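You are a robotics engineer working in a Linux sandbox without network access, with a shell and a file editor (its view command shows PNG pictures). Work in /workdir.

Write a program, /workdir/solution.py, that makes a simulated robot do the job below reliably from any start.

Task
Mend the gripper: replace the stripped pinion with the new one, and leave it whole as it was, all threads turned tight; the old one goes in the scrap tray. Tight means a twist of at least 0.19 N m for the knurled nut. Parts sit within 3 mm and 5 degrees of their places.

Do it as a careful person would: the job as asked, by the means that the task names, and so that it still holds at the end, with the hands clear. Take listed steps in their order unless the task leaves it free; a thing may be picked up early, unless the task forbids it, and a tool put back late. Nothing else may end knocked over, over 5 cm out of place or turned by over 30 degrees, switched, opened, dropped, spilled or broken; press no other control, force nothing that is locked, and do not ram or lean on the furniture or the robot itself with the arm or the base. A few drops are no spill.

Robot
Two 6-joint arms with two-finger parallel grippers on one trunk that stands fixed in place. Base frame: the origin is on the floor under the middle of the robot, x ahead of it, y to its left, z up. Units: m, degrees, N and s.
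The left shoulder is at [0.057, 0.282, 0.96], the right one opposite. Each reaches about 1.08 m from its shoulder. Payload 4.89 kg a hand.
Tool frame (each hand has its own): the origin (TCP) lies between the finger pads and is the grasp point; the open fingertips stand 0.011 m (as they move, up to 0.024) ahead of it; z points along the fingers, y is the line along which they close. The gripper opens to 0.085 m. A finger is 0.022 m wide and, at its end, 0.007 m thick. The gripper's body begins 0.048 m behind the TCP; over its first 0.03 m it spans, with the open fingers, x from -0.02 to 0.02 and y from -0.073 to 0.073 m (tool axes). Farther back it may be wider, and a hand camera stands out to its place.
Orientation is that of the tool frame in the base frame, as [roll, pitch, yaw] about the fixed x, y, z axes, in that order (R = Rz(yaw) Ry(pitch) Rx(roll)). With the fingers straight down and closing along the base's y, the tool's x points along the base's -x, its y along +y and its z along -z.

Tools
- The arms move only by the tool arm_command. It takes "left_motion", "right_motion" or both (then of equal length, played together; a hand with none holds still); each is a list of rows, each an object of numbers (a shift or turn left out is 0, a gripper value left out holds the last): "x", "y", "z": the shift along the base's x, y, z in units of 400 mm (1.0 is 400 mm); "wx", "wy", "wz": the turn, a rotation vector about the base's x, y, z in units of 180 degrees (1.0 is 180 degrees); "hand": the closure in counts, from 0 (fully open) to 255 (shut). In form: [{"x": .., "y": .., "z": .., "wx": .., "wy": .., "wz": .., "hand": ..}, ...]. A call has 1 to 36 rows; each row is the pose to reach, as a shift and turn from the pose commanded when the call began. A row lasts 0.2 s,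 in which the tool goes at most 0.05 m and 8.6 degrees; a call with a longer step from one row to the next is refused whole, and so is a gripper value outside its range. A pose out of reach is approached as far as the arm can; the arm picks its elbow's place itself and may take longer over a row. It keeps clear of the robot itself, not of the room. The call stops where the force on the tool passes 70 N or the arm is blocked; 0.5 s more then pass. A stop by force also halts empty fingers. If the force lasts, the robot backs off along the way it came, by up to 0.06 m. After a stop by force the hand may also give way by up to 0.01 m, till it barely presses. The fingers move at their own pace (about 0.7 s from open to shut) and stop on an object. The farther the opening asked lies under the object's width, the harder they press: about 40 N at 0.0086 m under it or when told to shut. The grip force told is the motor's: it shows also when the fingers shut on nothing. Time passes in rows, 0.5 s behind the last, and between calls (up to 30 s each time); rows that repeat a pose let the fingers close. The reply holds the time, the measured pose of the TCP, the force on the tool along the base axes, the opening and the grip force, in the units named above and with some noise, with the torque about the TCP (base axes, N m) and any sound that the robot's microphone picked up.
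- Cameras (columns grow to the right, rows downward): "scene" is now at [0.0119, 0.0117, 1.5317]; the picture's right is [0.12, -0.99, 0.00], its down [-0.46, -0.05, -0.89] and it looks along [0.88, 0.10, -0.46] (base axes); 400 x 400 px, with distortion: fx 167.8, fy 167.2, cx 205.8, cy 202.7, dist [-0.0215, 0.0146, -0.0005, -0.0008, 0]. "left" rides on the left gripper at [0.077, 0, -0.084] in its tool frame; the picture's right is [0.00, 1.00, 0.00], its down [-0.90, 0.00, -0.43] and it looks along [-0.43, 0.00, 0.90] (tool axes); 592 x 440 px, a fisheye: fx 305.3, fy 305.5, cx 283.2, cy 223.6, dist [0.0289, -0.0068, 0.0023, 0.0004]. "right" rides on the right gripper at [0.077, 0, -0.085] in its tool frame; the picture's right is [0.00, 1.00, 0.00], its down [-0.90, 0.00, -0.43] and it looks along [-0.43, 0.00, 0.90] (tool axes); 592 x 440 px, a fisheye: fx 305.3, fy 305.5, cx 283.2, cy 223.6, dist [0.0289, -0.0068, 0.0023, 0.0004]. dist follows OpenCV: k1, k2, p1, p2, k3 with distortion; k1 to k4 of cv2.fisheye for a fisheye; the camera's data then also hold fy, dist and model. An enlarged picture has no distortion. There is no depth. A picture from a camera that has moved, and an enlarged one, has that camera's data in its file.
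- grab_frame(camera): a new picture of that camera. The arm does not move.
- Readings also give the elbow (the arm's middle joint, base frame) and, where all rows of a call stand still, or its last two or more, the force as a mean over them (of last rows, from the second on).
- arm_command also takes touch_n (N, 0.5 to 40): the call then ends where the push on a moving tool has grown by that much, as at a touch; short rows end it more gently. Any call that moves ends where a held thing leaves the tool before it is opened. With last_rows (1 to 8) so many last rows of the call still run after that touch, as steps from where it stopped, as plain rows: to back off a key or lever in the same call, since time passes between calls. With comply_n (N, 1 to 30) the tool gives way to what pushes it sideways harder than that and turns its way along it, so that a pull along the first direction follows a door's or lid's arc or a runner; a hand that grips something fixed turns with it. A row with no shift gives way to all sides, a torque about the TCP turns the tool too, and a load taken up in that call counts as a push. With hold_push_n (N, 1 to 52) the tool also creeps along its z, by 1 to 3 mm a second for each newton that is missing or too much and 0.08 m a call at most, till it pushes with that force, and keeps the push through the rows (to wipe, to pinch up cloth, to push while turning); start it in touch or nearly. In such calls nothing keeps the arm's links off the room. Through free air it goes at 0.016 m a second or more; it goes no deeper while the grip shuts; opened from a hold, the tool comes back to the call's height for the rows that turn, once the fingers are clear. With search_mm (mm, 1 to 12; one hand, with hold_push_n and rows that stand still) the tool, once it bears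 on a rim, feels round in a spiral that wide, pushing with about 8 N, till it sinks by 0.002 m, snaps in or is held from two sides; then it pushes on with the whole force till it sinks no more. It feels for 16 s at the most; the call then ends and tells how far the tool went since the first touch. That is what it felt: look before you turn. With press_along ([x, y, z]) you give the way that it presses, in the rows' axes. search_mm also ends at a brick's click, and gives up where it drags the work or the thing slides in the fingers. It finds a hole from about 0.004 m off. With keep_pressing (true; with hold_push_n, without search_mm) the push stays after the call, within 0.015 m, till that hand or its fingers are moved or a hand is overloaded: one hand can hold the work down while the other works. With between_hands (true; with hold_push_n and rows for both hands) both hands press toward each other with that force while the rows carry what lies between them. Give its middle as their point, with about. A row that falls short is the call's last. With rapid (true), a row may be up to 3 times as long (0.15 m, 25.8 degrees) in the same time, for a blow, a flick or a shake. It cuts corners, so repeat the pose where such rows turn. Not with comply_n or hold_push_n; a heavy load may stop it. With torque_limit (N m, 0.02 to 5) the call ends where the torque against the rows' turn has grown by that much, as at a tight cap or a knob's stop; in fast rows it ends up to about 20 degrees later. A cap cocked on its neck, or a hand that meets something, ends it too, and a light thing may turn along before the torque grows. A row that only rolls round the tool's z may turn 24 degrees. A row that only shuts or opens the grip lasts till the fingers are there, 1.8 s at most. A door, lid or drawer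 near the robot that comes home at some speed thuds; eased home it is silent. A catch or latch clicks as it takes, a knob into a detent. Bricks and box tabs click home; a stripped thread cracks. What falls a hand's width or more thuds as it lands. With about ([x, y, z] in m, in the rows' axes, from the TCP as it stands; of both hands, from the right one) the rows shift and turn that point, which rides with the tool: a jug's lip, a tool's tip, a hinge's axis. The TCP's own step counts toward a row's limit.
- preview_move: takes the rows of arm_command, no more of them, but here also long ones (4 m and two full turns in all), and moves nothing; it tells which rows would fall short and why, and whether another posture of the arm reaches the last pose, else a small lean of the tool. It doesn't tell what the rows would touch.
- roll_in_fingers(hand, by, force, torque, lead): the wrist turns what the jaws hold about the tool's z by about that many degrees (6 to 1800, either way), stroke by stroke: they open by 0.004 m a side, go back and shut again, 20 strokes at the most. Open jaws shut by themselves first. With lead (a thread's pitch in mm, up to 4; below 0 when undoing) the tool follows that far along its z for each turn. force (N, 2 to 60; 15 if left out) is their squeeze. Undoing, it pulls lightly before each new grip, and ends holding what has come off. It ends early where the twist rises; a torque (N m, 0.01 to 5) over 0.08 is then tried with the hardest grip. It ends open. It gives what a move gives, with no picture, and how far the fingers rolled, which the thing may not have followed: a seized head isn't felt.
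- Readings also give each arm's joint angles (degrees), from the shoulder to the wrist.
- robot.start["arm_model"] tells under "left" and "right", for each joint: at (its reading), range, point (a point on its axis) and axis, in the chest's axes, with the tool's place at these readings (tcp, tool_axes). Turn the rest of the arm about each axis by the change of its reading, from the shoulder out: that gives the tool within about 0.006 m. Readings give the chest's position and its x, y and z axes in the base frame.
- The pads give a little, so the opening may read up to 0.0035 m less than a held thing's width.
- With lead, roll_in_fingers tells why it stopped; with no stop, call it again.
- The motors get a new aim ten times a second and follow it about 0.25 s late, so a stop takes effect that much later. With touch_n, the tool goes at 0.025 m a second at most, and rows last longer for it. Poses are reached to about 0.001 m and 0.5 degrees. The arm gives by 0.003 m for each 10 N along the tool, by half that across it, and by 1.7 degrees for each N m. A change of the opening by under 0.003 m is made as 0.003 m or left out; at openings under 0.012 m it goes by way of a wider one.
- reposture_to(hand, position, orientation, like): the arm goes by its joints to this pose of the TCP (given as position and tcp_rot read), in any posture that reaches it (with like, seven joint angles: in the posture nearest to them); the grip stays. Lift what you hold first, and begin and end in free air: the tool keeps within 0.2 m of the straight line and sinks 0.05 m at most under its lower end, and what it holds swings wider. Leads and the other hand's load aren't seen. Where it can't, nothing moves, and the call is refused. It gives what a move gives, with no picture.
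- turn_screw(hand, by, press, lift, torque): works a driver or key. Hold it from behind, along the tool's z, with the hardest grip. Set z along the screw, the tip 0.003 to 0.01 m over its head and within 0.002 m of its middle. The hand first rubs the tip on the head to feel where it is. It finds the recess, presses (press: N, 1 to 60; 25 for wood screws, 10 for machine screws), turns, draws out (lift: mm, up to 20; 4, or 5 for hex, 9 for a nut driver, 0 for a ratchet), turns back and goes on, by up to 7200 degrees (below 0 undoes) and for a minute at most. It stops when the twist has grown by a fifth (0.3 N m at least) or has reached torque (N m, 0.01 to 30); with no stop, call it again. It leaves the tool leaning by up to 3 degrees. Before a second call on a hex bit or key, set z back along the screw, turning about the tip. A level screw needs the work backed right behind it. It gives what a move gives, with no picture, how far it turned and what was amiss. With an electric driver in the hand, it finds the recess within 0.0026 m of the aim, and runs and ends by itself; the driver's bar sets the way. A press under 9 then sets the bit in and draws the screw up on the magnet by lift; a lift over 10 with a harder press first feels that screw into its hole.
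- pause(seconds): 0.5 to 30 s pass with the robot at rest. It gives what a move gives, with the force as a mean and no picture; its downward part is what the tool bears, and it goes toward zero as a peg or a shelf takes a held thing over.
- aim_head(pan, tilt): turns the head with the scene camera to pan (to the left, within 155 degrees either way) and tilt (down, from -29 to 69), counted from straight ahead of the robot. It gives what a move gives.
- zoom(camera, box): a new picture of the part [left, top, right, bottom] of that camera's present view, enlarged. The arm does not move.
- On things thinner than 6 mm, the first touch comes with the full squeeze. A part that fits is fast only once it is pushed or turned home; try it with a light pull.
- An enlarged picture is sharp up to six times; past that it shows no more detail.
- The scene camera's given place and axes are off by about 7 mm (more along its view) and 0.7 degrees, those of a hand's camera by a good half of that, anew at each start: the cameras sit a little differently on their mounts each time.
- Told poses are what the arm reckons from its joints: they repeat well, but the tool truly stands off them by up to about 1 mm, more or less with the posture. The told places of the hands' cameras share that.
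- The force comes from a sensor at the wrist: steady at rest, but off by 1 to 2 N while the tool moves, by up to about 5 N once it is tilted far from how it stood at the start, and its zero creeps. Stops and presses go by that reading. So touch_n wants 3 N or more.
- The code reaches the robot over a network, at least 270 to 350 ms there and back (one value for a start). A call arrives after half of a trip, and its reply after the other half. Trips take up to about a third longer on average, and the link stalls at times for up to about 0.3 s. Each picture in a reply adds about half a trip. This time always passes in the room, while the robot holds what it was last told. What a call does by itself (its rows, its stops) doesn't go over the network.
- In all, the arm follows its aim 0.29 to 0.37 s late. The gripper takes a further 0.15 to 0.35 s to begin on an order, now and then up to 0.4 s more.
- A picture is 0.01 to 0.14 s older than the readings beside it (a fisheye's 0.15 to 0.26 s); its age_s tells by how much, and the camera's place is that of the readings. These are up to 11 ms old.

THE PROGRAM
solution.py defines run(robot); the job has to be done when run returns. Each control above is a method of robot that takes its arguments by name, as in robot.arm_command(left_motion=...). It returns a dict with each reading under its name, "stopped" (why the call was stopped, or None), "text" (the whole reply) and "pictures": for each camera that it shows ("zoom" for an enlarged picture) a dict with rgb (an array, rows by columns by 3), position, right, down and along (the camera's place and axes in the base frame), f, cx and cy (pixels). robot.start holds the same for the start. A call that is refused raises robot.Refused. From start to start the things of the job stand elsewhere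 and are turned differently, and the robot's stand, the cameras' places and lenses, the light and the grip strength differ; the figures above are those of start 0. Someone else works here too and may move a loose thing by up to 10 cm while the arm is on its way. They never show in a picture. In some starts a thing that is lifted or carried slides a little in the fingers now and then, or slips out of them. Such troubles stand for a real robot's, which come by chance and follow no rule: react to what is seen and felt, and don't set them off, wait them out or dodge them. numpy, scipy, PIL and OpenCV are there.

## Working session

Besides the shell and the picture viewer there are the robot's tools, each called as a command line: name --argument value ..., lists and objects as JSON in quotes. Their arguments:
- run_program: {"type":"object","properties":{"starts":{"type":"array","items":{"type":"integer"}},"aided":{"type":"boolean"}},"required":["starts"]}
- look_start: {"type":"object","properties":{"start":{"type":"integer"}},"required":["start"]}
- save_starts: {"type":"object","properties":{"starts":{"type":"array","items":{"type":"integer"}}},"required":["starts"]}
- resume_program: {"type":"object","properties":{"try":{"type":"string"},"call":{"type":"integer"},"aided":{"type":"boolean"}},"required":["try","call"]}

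Start 0 reads:
clock: 0.0
left_position: [0.5556, 0.2765, 1.0756]
left_tcp_rot: [180.0, 0.0, -180.0]
left_wrist_force: [0.0, 0.0, 0.0]
left_torque: [0.0, 0.0, 0.0]
left_grip_width: 0.0851
left_gripper_force: 0.1
left_joint angles: [1.1, 1.7, 0.0, 98.2, 99.9, 90.0, 1.1]
left_elbow: [0.072, 0.4132, 1.3848]
right_position: [0.5337, -0.1733, 1.0095]
right_tcp_rot: [-179.9, 0.1, -180.0]
right_wrist_force: [0.0, 0.0, 0.0]
right_torque: [0.0, 0.0, 0.0]
right_grip_width: 0.0851
right_gripper_force: 0.2
right_joint angles: [13.1, 6.4, 0.0, 103.1, 109.5, 90.1, 13.0]
right_elbow: [0.1048, -0.402, 1.3818]
chest position: [-0.0001, 0.0001, 0.96]
chest axes: [[1.0, 0.0, 0.0], [0.0, 1.0, 0.0], [0.0, 0.0, 1.0]]
head pan, tilt: [6.8, 27.6]
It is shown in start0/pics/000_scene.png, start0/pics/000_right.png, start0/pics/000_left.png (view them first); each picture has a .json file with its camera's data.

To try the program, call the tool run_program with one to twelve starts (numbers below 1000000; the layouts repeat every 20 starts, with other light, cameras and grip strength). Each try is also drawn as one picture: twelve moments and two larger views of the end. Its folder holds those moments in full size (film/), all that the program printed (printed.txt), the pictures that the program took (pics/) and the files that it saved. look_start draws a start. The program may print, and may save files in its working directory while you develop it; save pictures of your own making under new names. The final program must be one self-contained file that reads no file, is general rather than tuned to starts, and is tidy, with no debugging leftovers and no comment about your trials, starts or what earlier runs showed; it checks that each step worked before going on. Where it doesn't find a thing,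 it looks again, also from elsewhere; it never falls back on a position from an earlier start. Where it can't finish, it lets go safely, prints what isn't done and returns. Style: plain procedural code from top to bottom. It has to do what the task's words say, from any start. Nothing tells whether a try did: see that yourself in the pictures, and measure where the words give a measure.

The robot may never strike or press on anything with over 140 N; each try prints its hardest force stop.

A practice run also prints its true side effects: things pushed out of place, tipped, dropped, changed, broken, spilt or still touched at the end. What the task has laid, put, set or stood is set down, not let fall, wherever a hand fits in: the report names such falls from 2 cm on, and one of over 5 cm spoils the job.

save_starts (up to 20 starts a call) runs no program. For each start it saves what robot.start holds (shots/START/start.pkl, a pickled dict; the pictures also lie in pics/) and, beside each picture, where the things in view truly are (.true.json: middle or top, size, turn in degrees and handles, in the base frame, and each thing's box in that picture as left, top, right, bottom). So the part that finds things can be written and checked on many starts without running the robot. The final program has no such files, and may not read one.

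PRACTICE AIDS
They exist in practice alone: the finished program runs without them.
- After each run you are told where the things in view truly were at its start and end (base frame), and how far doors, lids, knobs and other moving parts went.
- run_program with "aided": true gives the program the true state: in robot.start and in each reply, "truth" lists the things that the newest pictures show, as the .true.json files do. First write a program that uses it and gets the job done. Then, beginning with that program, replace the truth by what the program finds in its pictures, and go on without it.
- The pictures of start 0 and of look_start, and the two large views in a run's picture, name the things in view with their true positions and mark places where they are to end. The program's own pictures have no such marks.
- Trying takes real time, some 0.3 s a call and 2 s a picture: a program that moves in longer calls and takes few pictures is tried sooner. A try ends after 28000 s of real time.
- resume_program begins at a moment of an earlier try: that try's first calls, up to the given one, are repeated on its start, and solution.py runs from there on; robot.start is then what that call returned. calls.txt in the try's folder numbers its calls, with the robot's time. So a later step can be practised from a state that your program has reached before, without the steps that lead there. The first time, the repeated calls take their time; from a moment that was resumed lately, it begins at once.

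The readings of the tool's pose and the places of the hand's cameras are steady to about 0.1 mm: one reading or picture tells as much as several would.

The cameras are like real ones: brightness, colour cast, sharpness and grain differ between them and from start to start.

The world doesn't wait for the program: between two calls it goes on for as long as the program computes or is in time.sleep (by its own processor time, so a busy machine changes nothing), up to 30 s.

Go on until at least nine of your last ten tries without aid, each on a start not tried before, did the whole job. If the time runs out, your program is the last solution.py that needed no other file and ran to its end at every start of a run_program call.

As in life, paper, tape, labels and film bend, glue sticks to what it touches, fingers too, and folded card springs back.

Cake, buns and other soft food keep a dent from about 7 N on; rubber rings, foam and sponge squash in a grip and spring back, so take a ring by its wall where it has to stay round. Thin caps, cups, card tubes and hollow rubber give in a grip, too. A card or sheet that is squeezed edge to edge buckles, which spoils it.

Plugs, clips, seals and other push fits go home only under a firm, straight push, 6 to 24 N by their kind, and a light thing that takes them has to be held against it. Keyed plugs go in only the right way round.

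```bash
cd /workdir; ls -laR . | head -50; cat start0/pics/*.json; nproc; free -g; python3 -c "import numpy, scipy, cv2, PIL; print(numpy.__version__, scipy.__version__, cv2.__version__, PIL.__version__)"
```

```text
.:
total 16
drwxr-xr-x  4 agent agent 4096 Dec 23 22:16 .
drwxr-xr-x 22 root  root  4096 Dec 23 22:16 ..
drwxr-xr-x  2 agent agent 4096 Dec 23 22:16 pics
drwxr-xr-x  3 agent agent 4096 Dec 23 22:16 start0

./pics:
total 8
drwxr-xr-x 2 agent agent 4096 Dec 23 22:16 .
drwxr-xr-x 4 agent agent 4096 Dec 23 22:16 ..

./start0:
total 12
drwxr-xr-x 3 agent agent 4096 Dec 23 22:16 .
drwxr-xr-x 4 agent agent 4096 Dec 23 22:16 ..
drwxr-xr-x 2 agent agent 4096 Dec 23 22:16 pics

./start0/pics:
total 824
drwxr-xr-x 2 agent agent   4096 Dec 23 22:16 .
drwxr-xr-x 3 agent agent   4096 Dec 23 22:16 ..
-rw-r--r-- 1 agent agent    272 Jan  1  1970 000_left.json
-rw-r--r-- 1 agent agent 316029 Jan  1  1970 000_left.png
-rw-r--r-- 1 agent agent    272 Jan  1  1970 000_right.json
-rw-r--r-- 1 agent agent 322636 Jan  1  1970 000_right.png
-rw-r--r-- 1 agent agent    276 Jan  1  1970 000_scene.json
-rw-r--r-- 1 agent agent 178917 Jan  1  1970 000_scene.png
{"position": [0.4788, 0.2771, 1.1604], "right": [-0.0012, 1.0, -0.001], "down": [0.9026, 0.0016, 0.4304], "along": [0.4304, -0.0004, -0.9026], "f": 305.3, "cx": 283.2, "cy": 223.6, "fy": 305.5, "dist": [0.0289, -0.0068, 0.0023, 0.0004], "model": "fisheye", "age_s": 0.164}{"position": [0.4568, -0.172, 1.0933], "right": [-0.0017, 1.0, -0.0023], "down": [0.9022, 0.0025, 0.4313], "along": [0.4313, -0.0013, -0.9022], "f": 305.3, "cx": 283.2, "cy": 223.6, "fy": 305.5, "dist": [0.0289, -0.0068, 0.0023, 0.0004], "model": "fisheye", "age_s": 0.22}{"position": [0.0119, 0.0117, 1.5317], "right": [0.1179, -0.993, 0.0], "down": [-0.4594, -0.0546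, -0.8866], "along": [0.8804, 0.1045, -0.4626], "f": 167.8, "cx": 205.8, "cy": 202.7, "fy": 167.2, "dist": [-0.0215, 0.0146, -0.0005, -0.0008, 0], "model": "radial", "age_s": 0.12}2
               total        used        free      shared  buff/cache   available
Mem:               3           0           3           0           0           3
Swap:              0           0           0
2.3.5 1.16.1 4.12.0 12.3.0
```

View /workdir/start0/pics/000_scene.png

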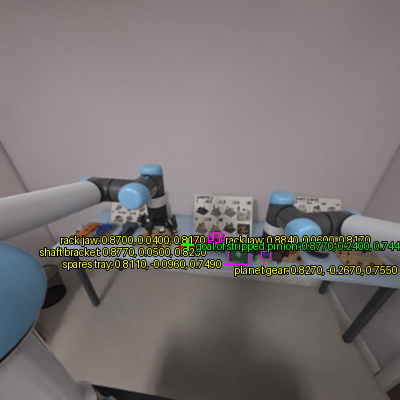

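View /workdir/start0/pics/000_right.png

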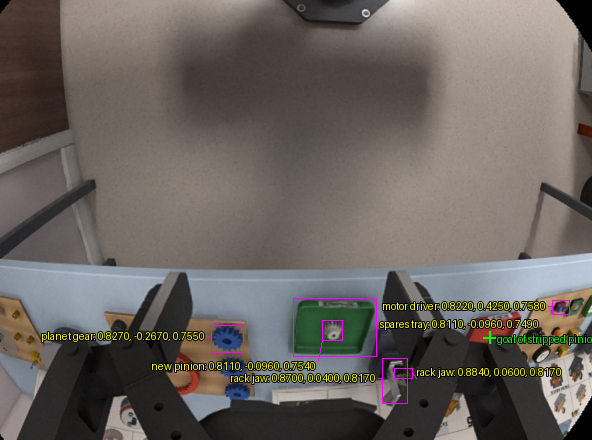

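View /workdir/start0/pics/000_left.png

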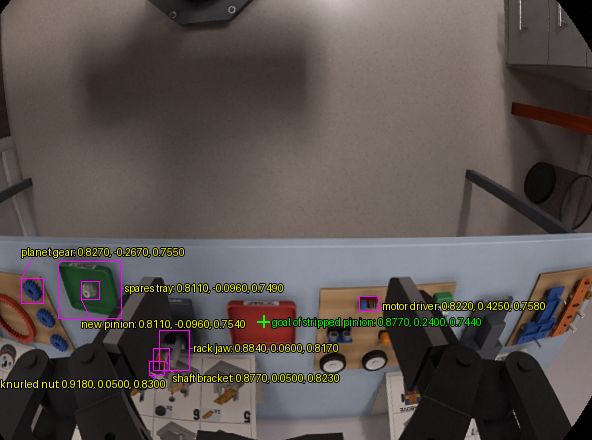

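save_starts --starts '[0,1,2,3,4,5,6,7,8,9,10,11,12,13,14,15,16,17,18,19]'

```text
shots/0: start.pkl, pics/000_scene.true.json, pics/000_right.true.json, pics/000_left.true.json
shots/1: start.pkl, pics/000_scene.true.json, pics/000_right.true.json, pics/000_left.true.json
shots/2: start.pkl, pics/000_scene.true.json, pics/000_right.true.json, pics/000_left.true.json
shots/3: start.pkl, pics/000_scene.true.json, pics/000_right.true.json, pics/000_left.true.json
shots/4: start.pkl, pics/000_scene.true.json, pics/000_right.true.json, pics/000_left.true.json
shots/5: start.pkl, pics/000_scene.true.json, pics/000_right.true.json, pics/000_left.true.json
shots/6: start.pkl, pics/000_scene.true.json, pics/000_right.true.json, pics/000_left.true.json
shots/7: start.pkl, pics/000_scene.true.json, pics/000_right.true.json, pics/000_left.true.json
shots/8: start.pkl, pics/000_scene.true.json, pics/000_right.true.json, pics/000_left.true.json
shots/9: start.pkl, pics/000_scene.true.json, pics/000_right.true.json, pics/000_left.true.json
shots/10: start.pkl, pics/000_scene.true.json, pics/000_right.true.json, pics/000_left.true.json
shots/11: start.pkl, pics/000_scene.true.json, pics/000_right.true.json, pics/000_left.true.json
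shots/12: start.pkl, pics/000_scene.true.json, pics/000_right.true.json, pics/000_left.true.json
shots/13: start.pkl, pics/000_scene.true.json, pics/000_right.true.json, pics/000_left.true.json
shots/14: start.pkl, pics/000_scene.true.json, pics/000_right.true.json, pics/000_left.true.json
shots/15: start.pkl, pics/000_scene.true.json, pics/000_right.true.json, pics/000_left.true.json
shots/16: start.pkl, pics/000_scene.true.json, pics/000_right.true.json, pics/000_left.true.json
shots/17: start.pkl, pics/000_scene.true.json, pics/000_right.true.json, pics/000_left.true.json
shots/18: start.pkl, pics/000_scene.true.json, pics/000_right.true.json, pics/000_left.true.json
shots/19: start.pkl, pics/000_scene.true.json, pics/000_right.true.json, pics/000_left.true.json
```

look_start --start 1

```text
clock: 0.0
left_position: [0.6587, 0.31, 1.0842]
left_tcp_rot: [-180.0, 0.0, -180.0]
left_wrist_force: [0.0, 0.0, 0.0]
left_torque: [0.0, 0.0, 0.0]
left_grip_width: 0.0851
left_gripper_force: 0.1
left_joint angles: [-2.3, 14.3, 0.0, 82.4, 96.7, 90.0, -2.3]
left_elbow: [0.165, 0.4172, 1.3719]
right_position: [0.5252, -0.1966, 1.0783]
right_tcp_rot: [180.0, 0.0, -180.0]
right_wrist_force: [0.0, 0.0, 0.0]
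right_torque: [0.0, 0.0, 0.0]
right_grip_width: 0.0851
right_gripper_force: 0.0
right_joint angles: [10.6, 1.5, 0.0, 97.9, 99.5, 90.0, 10.6]
right_elbow: [0.0701, -0.4109, 1.3849]
chest position: [-0.0, -0.0001, 0.96]
chest axes: [[1.0, 0.0, 0.0], [0.0, 1.0, 0.0], [0.0, 0.0, 1.0]]
head pan, tilt: [8.5, 42.7]
pictures: runs/002_start1/pics/000_scene.png, runs/002_start1/pics/000_right.png, runs/002_start1/pics/000_left.png
```

```bash
cd /workdir; ls shots/0 shots/0/pics; for c in scene right left; do echo $c; cat shots/0/pics/000_$c.true.json; echo; done; python3 -c "
import pickle
d=pickle.load(open('shots/0/start.pkl','rb'))
for k,v in d.items():
    if k=='pictures':
        for c,p in v.items(): print(c,{kk:(vv if kk!='rgb' else vv.shape) for kk,vv in p.items()})
    else: print(k,repr(v))
"
```

```text
shots/0:
pics
start.pkl

shots/0/pics:
000_left.json
000_left.png
000_left.true.json
000_right.json
000_right.png
000_right.true.json
000_scene.json
000_scene.png
000_scene.true.json
scene
{"time_s": 0.0, "things": [{"name": "rack jaw", "centre": [0.884, 0.06, 0.817], "size": [0.079, 0.034, 0.07], "yaw": -90.0, "tilt": 1, "foot_top_z": [0.782, 0.852], "box": [208, 233, 221, 242]}, {"name": "rack jaw", "centre": [0.87, 0.04, 0.817], "size": [0.079, 0.034, 0.07], "yaw": 90.0, "tilt": 1, "foot_top_z": [0.782, 0.852], "box": [212, 233, 224, 244]}, {"name": "new pinion", "centre": [0.811, -0.096, 0.754], "size": [0.031, 0.031, 0.021], "yaw": -94.0, "tilt": 0, "foot_top_z": [0.744, 0.765]}, {"name": "shaft bracket", "centre": [0.877, 0.05, 0.823], "size": [0.032, 0.104, 0.013], "yaw": -90.0, "tilt": 0, "foot_top_z": [0.817, 0.83], "box": [213, 232, 219, 243]}, {"name": "knurled nut", "centre": [0.918, 0.05, 0.83], "size": [0.025, 0.025, 0.014], "yaw": -90.0, "tilt": 0, "foot_top_z":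 [0.823, 0.837]}, {"name": "grip scrap", "top": [0.877, 0.24, 0.744], "size": [0.114, 0.104], "yaw": -90.0}, {"name": "spares tray", "centre": [0.811, -0.096, 0.749], "size": [0.12, 0.11, 0.018], "yaw": -94.0, "tilt": 0, "foot_top_z": [0.74, 0.758], "box": [228, 247, 248, 264]}, {"name": "planet gear", "centre": [0.827, -0.267, 0.755], "size": [0.05, 0.05, 0.015], "yaw": -90.0, "tilt": 0, "foot_top_z": [0.748, 0.763], "box": [261, 251, 270, 259]}, {"name": "motor driver", "centre": [0.822, 0.425, 0.758], "size": [0.032, 0.019, 0.02], "yaw": -90.0, "tilt": 0, "foot_top_z": [0.748, 0.768]}]}
right
{"time_s": 0.0, "things": [{"name": "rack jaw", "centre": [0.884, 0.06, 0.817], "size": [0.079, 0.034, 0.07], "yaw": -90.0, "tilt": 1, "foot_top_z": [0.782, 0.852], "box": [394, 368, 412, 378]}, {"name": "rack jaw", "centre": [0.87, 0.04, 0.817], "size": [0.079, 0.034, 0.07], "yaw": 90.0, "tilt": 1, "foot_top_z": [0.782, 0.852], "box": [382, 358, 407, 403]}, {"name": "new pinion", "centre": [0.811, -0.096, 0.754], "size": [0.031, 0.031, 0.021], "yaw": -94.0, "tilt": 0, "foot_top_z": [0.744, 0.765], "box": [322, 320, 342, 340]}, {"name": "shaft bracket", "centre": [0.877, 0.05, 0.823], "size": [0.032, 0.104, 0.013], "yaw": -90.0, "tilt": 0, "foot_top_z": [0.817, 0.83]}, {"name": "knurled nut", "centre": [0.918, 0.05, 0.83], "size": [0.025, 0.025, 0.014], "yaw": -90.0, "tilt": 0, "foot_top_z": [0.823, 0.837]}, {"name": "grip scrap", "top": [0.877, 0.24, 0.744], "size": [0.114, 0.104], "yaw": -90.0}, {"name": "spares tray", "centre": [0.811, -0.096, 0.749], "size": [0.12, 0.11, 0.018], "yaw": -94.0, "tilt": 0, "foot_top_z": [0.74, 0.758], "box": [293, 298, 376, 356]}, {"name": "planet gear", "centre": [0.827, -0.267, 0.755], "size": [0.05, 0.05, 0.015], "yaw": -90.0, "tilt": 0, "foot_top_z":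 [0.748, 0.763], "box": [211, 325, 243, 352]}, {"name": "motor driver", "centre": [0.822, 0.425, 0.758], "size": [0.032, 0.019, 0.02], "yaw": -90.0, "tilt": 0, "foot_top_z": [0.748, 0.768], "box": [552, 300, 569, 314]}]}
left
{"time_s": 0.0, "things": [{"name": "rack jaw", "centre": [0.884, 0.06, 0.817], "size": [0.079, 0.034, 0.07], "yaw": -90.0, "tilt": 1, "foot_top_z": [0.782, 0.852], "box": [159, 330, 189, 370]}, {"name": "rack jaw", "centre": [0.87, 0.04, 0.817], "size": [0.079, 0.034, 0.07], "yaw": 90.0, "tilt": 1, "foot_top_z": [0.782, 0.852]}, {"name": "new pinion", "centre": [0.811, -0.096, 0.754], "size": [0.031, 0.031, 0.021], "yaw": -94.0, "tilt": 0, "foot_top_z": [0.744, 0.765], "box": [81, 281, 99, 299]}, {"name": "shaft bracket", "centre": [0.877, 0.05, 0.823], "size": [0.032, 0.104, 0.013], "yaw": -90.0, "tilt": 0, "foot_top_z": [0.817, 0.83], "box": [153, 348, 169, 370]}, {"name": "knurled nut", "centre": [0.918, 0.05, 0.83], "size": [0.025, 0.025, 0.014], "yaw": -90.0, "tilt": 0, "foot_top_z": [0.823, 0.837], "box": [149, 361, 164, 375]}, {"name": "grip scrap", "top": [0.877, 0.24, 0.744], "size": [0.114, 0.104], "yaw": -90.0}, {"name": "spares tray", "centre": [0.811, -0.096, 0.749], "size": [0.12, 0.11, 0.018], "yaw": -94.0, "tilt": 0, "foot_top_z": [0.74, 0.758], "box": [58, 261, 121, 318]}, {"name": "planet gear", "centre": [0.827, -0.267, 0.755], "size": [0.05, 0.05, 0.015], "yaw": -90.0, "tilt": 0, "foot_top_z": [0.748, 0.763], "box": [21, 278, 43, 303]}, {"name": "motor driver", "centre": [0.822, 0.425, 0.758], "size": [0.032, 0.019, 0.02], "yaw": -90.0, "tilt": 0, "foot_top_z": [0.748, 0.768], "box": [359, 296, 378, 311]}]}
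stopped None
text 'clock: 0.0\nleft_position: [0.5556, 0.2765, 1.0756]\nleft_tcp_rot: [180.0, 0.0, -180.0]\nleft_wrist_force: [0.0, 0.0, 0.0]\nleft_torque: [0.0, 0.0, 0.0]\nleft_grip_width: 0.0851\nleft_gripper_force: 0.1\nleft_joint angles: [1.1, 1.7, 0.0, 98.2, 99.9, 90.0, 1.1]\nleft_elbow: [0.072, 0.4132, 1.3848]\nright_position: [0.5337, -0.1733, 1.0095]\nright_tcp_rot: [-179.9, 0.1, -180.0]\nright_wrist_force: [0.0, 0.0, 0.0]\nright_torque: [0.0, 0.0, 0.0]\nright_grip_width: 0.0851\nright_gripper_force: 0.2\nright_joint angles: [13.1, 6.4, 0.0, 103.1, 109.5, 90.1, 13.0]\nright_elbow: [0.1048, -0.402, 1.3818]\nchest position: [-0.0001, 0.0001, 0.96]\nchest axes: [[1.0, 0.0, 0.0], [0.0, 1.0, 0.0], [0.0, 0.0, 1.0]]\nhead pan, tilt: [6.8, 27.6]'
clock 0.0
left_position [0.5556, 0.2765, 1.0756]
left_tcp_rot [180.0, 0.0, -180.0]
left_wrist_force [0.0, 0.0, 0.0]
left_torque [0.0, 0.0, 0.0]
left_grip_width 0.0851
left_gripper_force 0.1
left_joint angles [1.1, 1.7, 0.0, 98.2, 99.9, 90.0, 1.1]
left_elbow [0.072, 0.4132, 1.3848]
right_position [0.5337, -0.1733, 1.0095]
right_tcp_rot [-179.9, 0.1, -180.0]
right_wrist_force [0.0, 0.0, 0.0]
right_torque [0.0, 0.0, 0.0]
right_grip_width 0.0851
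right_gripper_force 0.2
right_joint angles [13.1, 6.4, 0.0, 103.1, 109.5, 90.1, 13.0]
right_elbow [0.1048, -0.402, 1.3818]
chest position [-0.0001, 0.0001, 0.96]
chest axes [[1.0, 0.0, 0.0], [0.0, 1.0, 0.0], [0.0, 0.0, 1.0]]
head pan, tilt [6.8, 27.6]
scene {'position': array([0.0119, 0.0117, 1.5317]), 'right': array([ 0.1179, -0.993 ,  0.    ]), 'down': array([-0.4594, -0.0546, -0.8866]), 'along': array([ 0.8804,  0.1045, -0.4626]), 'f': 167.8, 'cx': 205.8, 'cy': 202.7, 'fy': 167.2, 'dist': array([-0.0215,  0.0146, -0.0005, -0.0008,  0.    ]), 'model': 'radial', 'age_s': 0.12, 'rgb': (400, 400, 3)}
right {'position': array([ 0.4568, -0.172 ,  1.0933]), 'right': array([-0.0017,  1.    , -0.0023]), 'down': array([0.9022, 0.0025, 0.4313]), 'along': array([ 0.4313, -0.0013, -0.9022]), 'f': 305.3, 'cx': 283.2, 'cy': 223.6, 'fy': 305.5, 'dist': array([ 0.0289, -0.0068,  0.0023,  0.0004]), 'model': 'fisheye', 'age_s': 0.22, 'rgb': (440, 592, 3)}
left {'position': array([0.4788, 0.2771, 1.1604]), 'right': array([-0.0012,  1.    , -0.001 ]), 'down': array([0.9026, 0.0016, 0.4304]), 'along': array([ 4.304e-01, -4.000e-04, -9.026e-01]), 'f': 305.3, 'cx': 283.2, 'cy': 223.6, 'fy': 305.5, 'dist': array([ 0.0289, -0.0068,  0.0023,  0.0004]), 'model': 'fisheye', 'age_s': 0.164, 'rgb': (440, 592, 3)}
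arm_model {'left': {'at': [1.11, 1.67, 0.0, 98.2, 99.87, 90.0, 1.13], 'range': [[-170.0, 170.0], [-95.0, 112.0], [0.0, 0.0], [2.0, 164.0], [-66.0, 273.0], [-170.0, 170.0], [-175.0, 175.0]], 'point': [[0.06, 0.42, 0.0], [0.0573, 0.282, 0.0], [0.0573, 0.282, 0.0], [0.0723, 0.4128, 0.4248], [0.4584, 0.4053, 0.3576], [0.4559, 0.2783, 0.3576], [0.5559, 0.2763, 0.2576]], 'axis': [[0.0, 0.0, -1.0], [0.0194, 0.9998, 0.0], [0.0, 0.0, 0.0], [0.0194, 0.9998, 0.0], [-0.0194, -0.9998, 0.0], [0.9998, -0.0194, -0.0001], [0.0001, 0.0, 1.0]], 'slides': [False, False, False, False, False, False, False], 'tcp': [0.5559, 0.2763, 0.1156], 'tool_axes': [[-1.0, -0.0003, 0.0001], [-0.0003, 1.0, 0.0], [-0.0001, 0.0, -1.0]]}, 'right': {'at': [13.06, 6.41, 0.0, 103.1, 109.54, 90.1, 13.02], 'range': [[-170.0, 170.0], [-95.0, 112.0], [0.0, 0.0], [2.0, 164.0], [-66.0, 273.0], [-170.0, 170.0], [-175.0, 175.0]], 'point': [[0.06, -0.42, 0.0], [0.0288, -0.2856, 0.0], [0.0288, -0.2856, 0.0], [0.1046, -0.4025, 0.4223], [0.4646, -0.319, 0.2914], [0.4359, -0.1953, 0.2914], [0.5334, -0.1728, 0.1915]], 'axis': [[0.0, 0.0, 1.0], [-0.2259, 0.9742, 0.0], [0.0, 0.0, 0.0], [-0.2259, 0.9742, 0.0], [0.2259, -0.9742, 0.0], [-0.9742, -0.2259, -0.0006], [0.0009, -0.0015, -1.0]], 'slides': [False, False, False, False, False, False, False], 'tcp': [0.5335, -0.1731, 0.0494], 'tool_axes': [[-1.0, -0.0006, -0.0009], [-0.0006, 1.0, -0.0015], [0.0009, -0.0015, -1.0]]}}
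```

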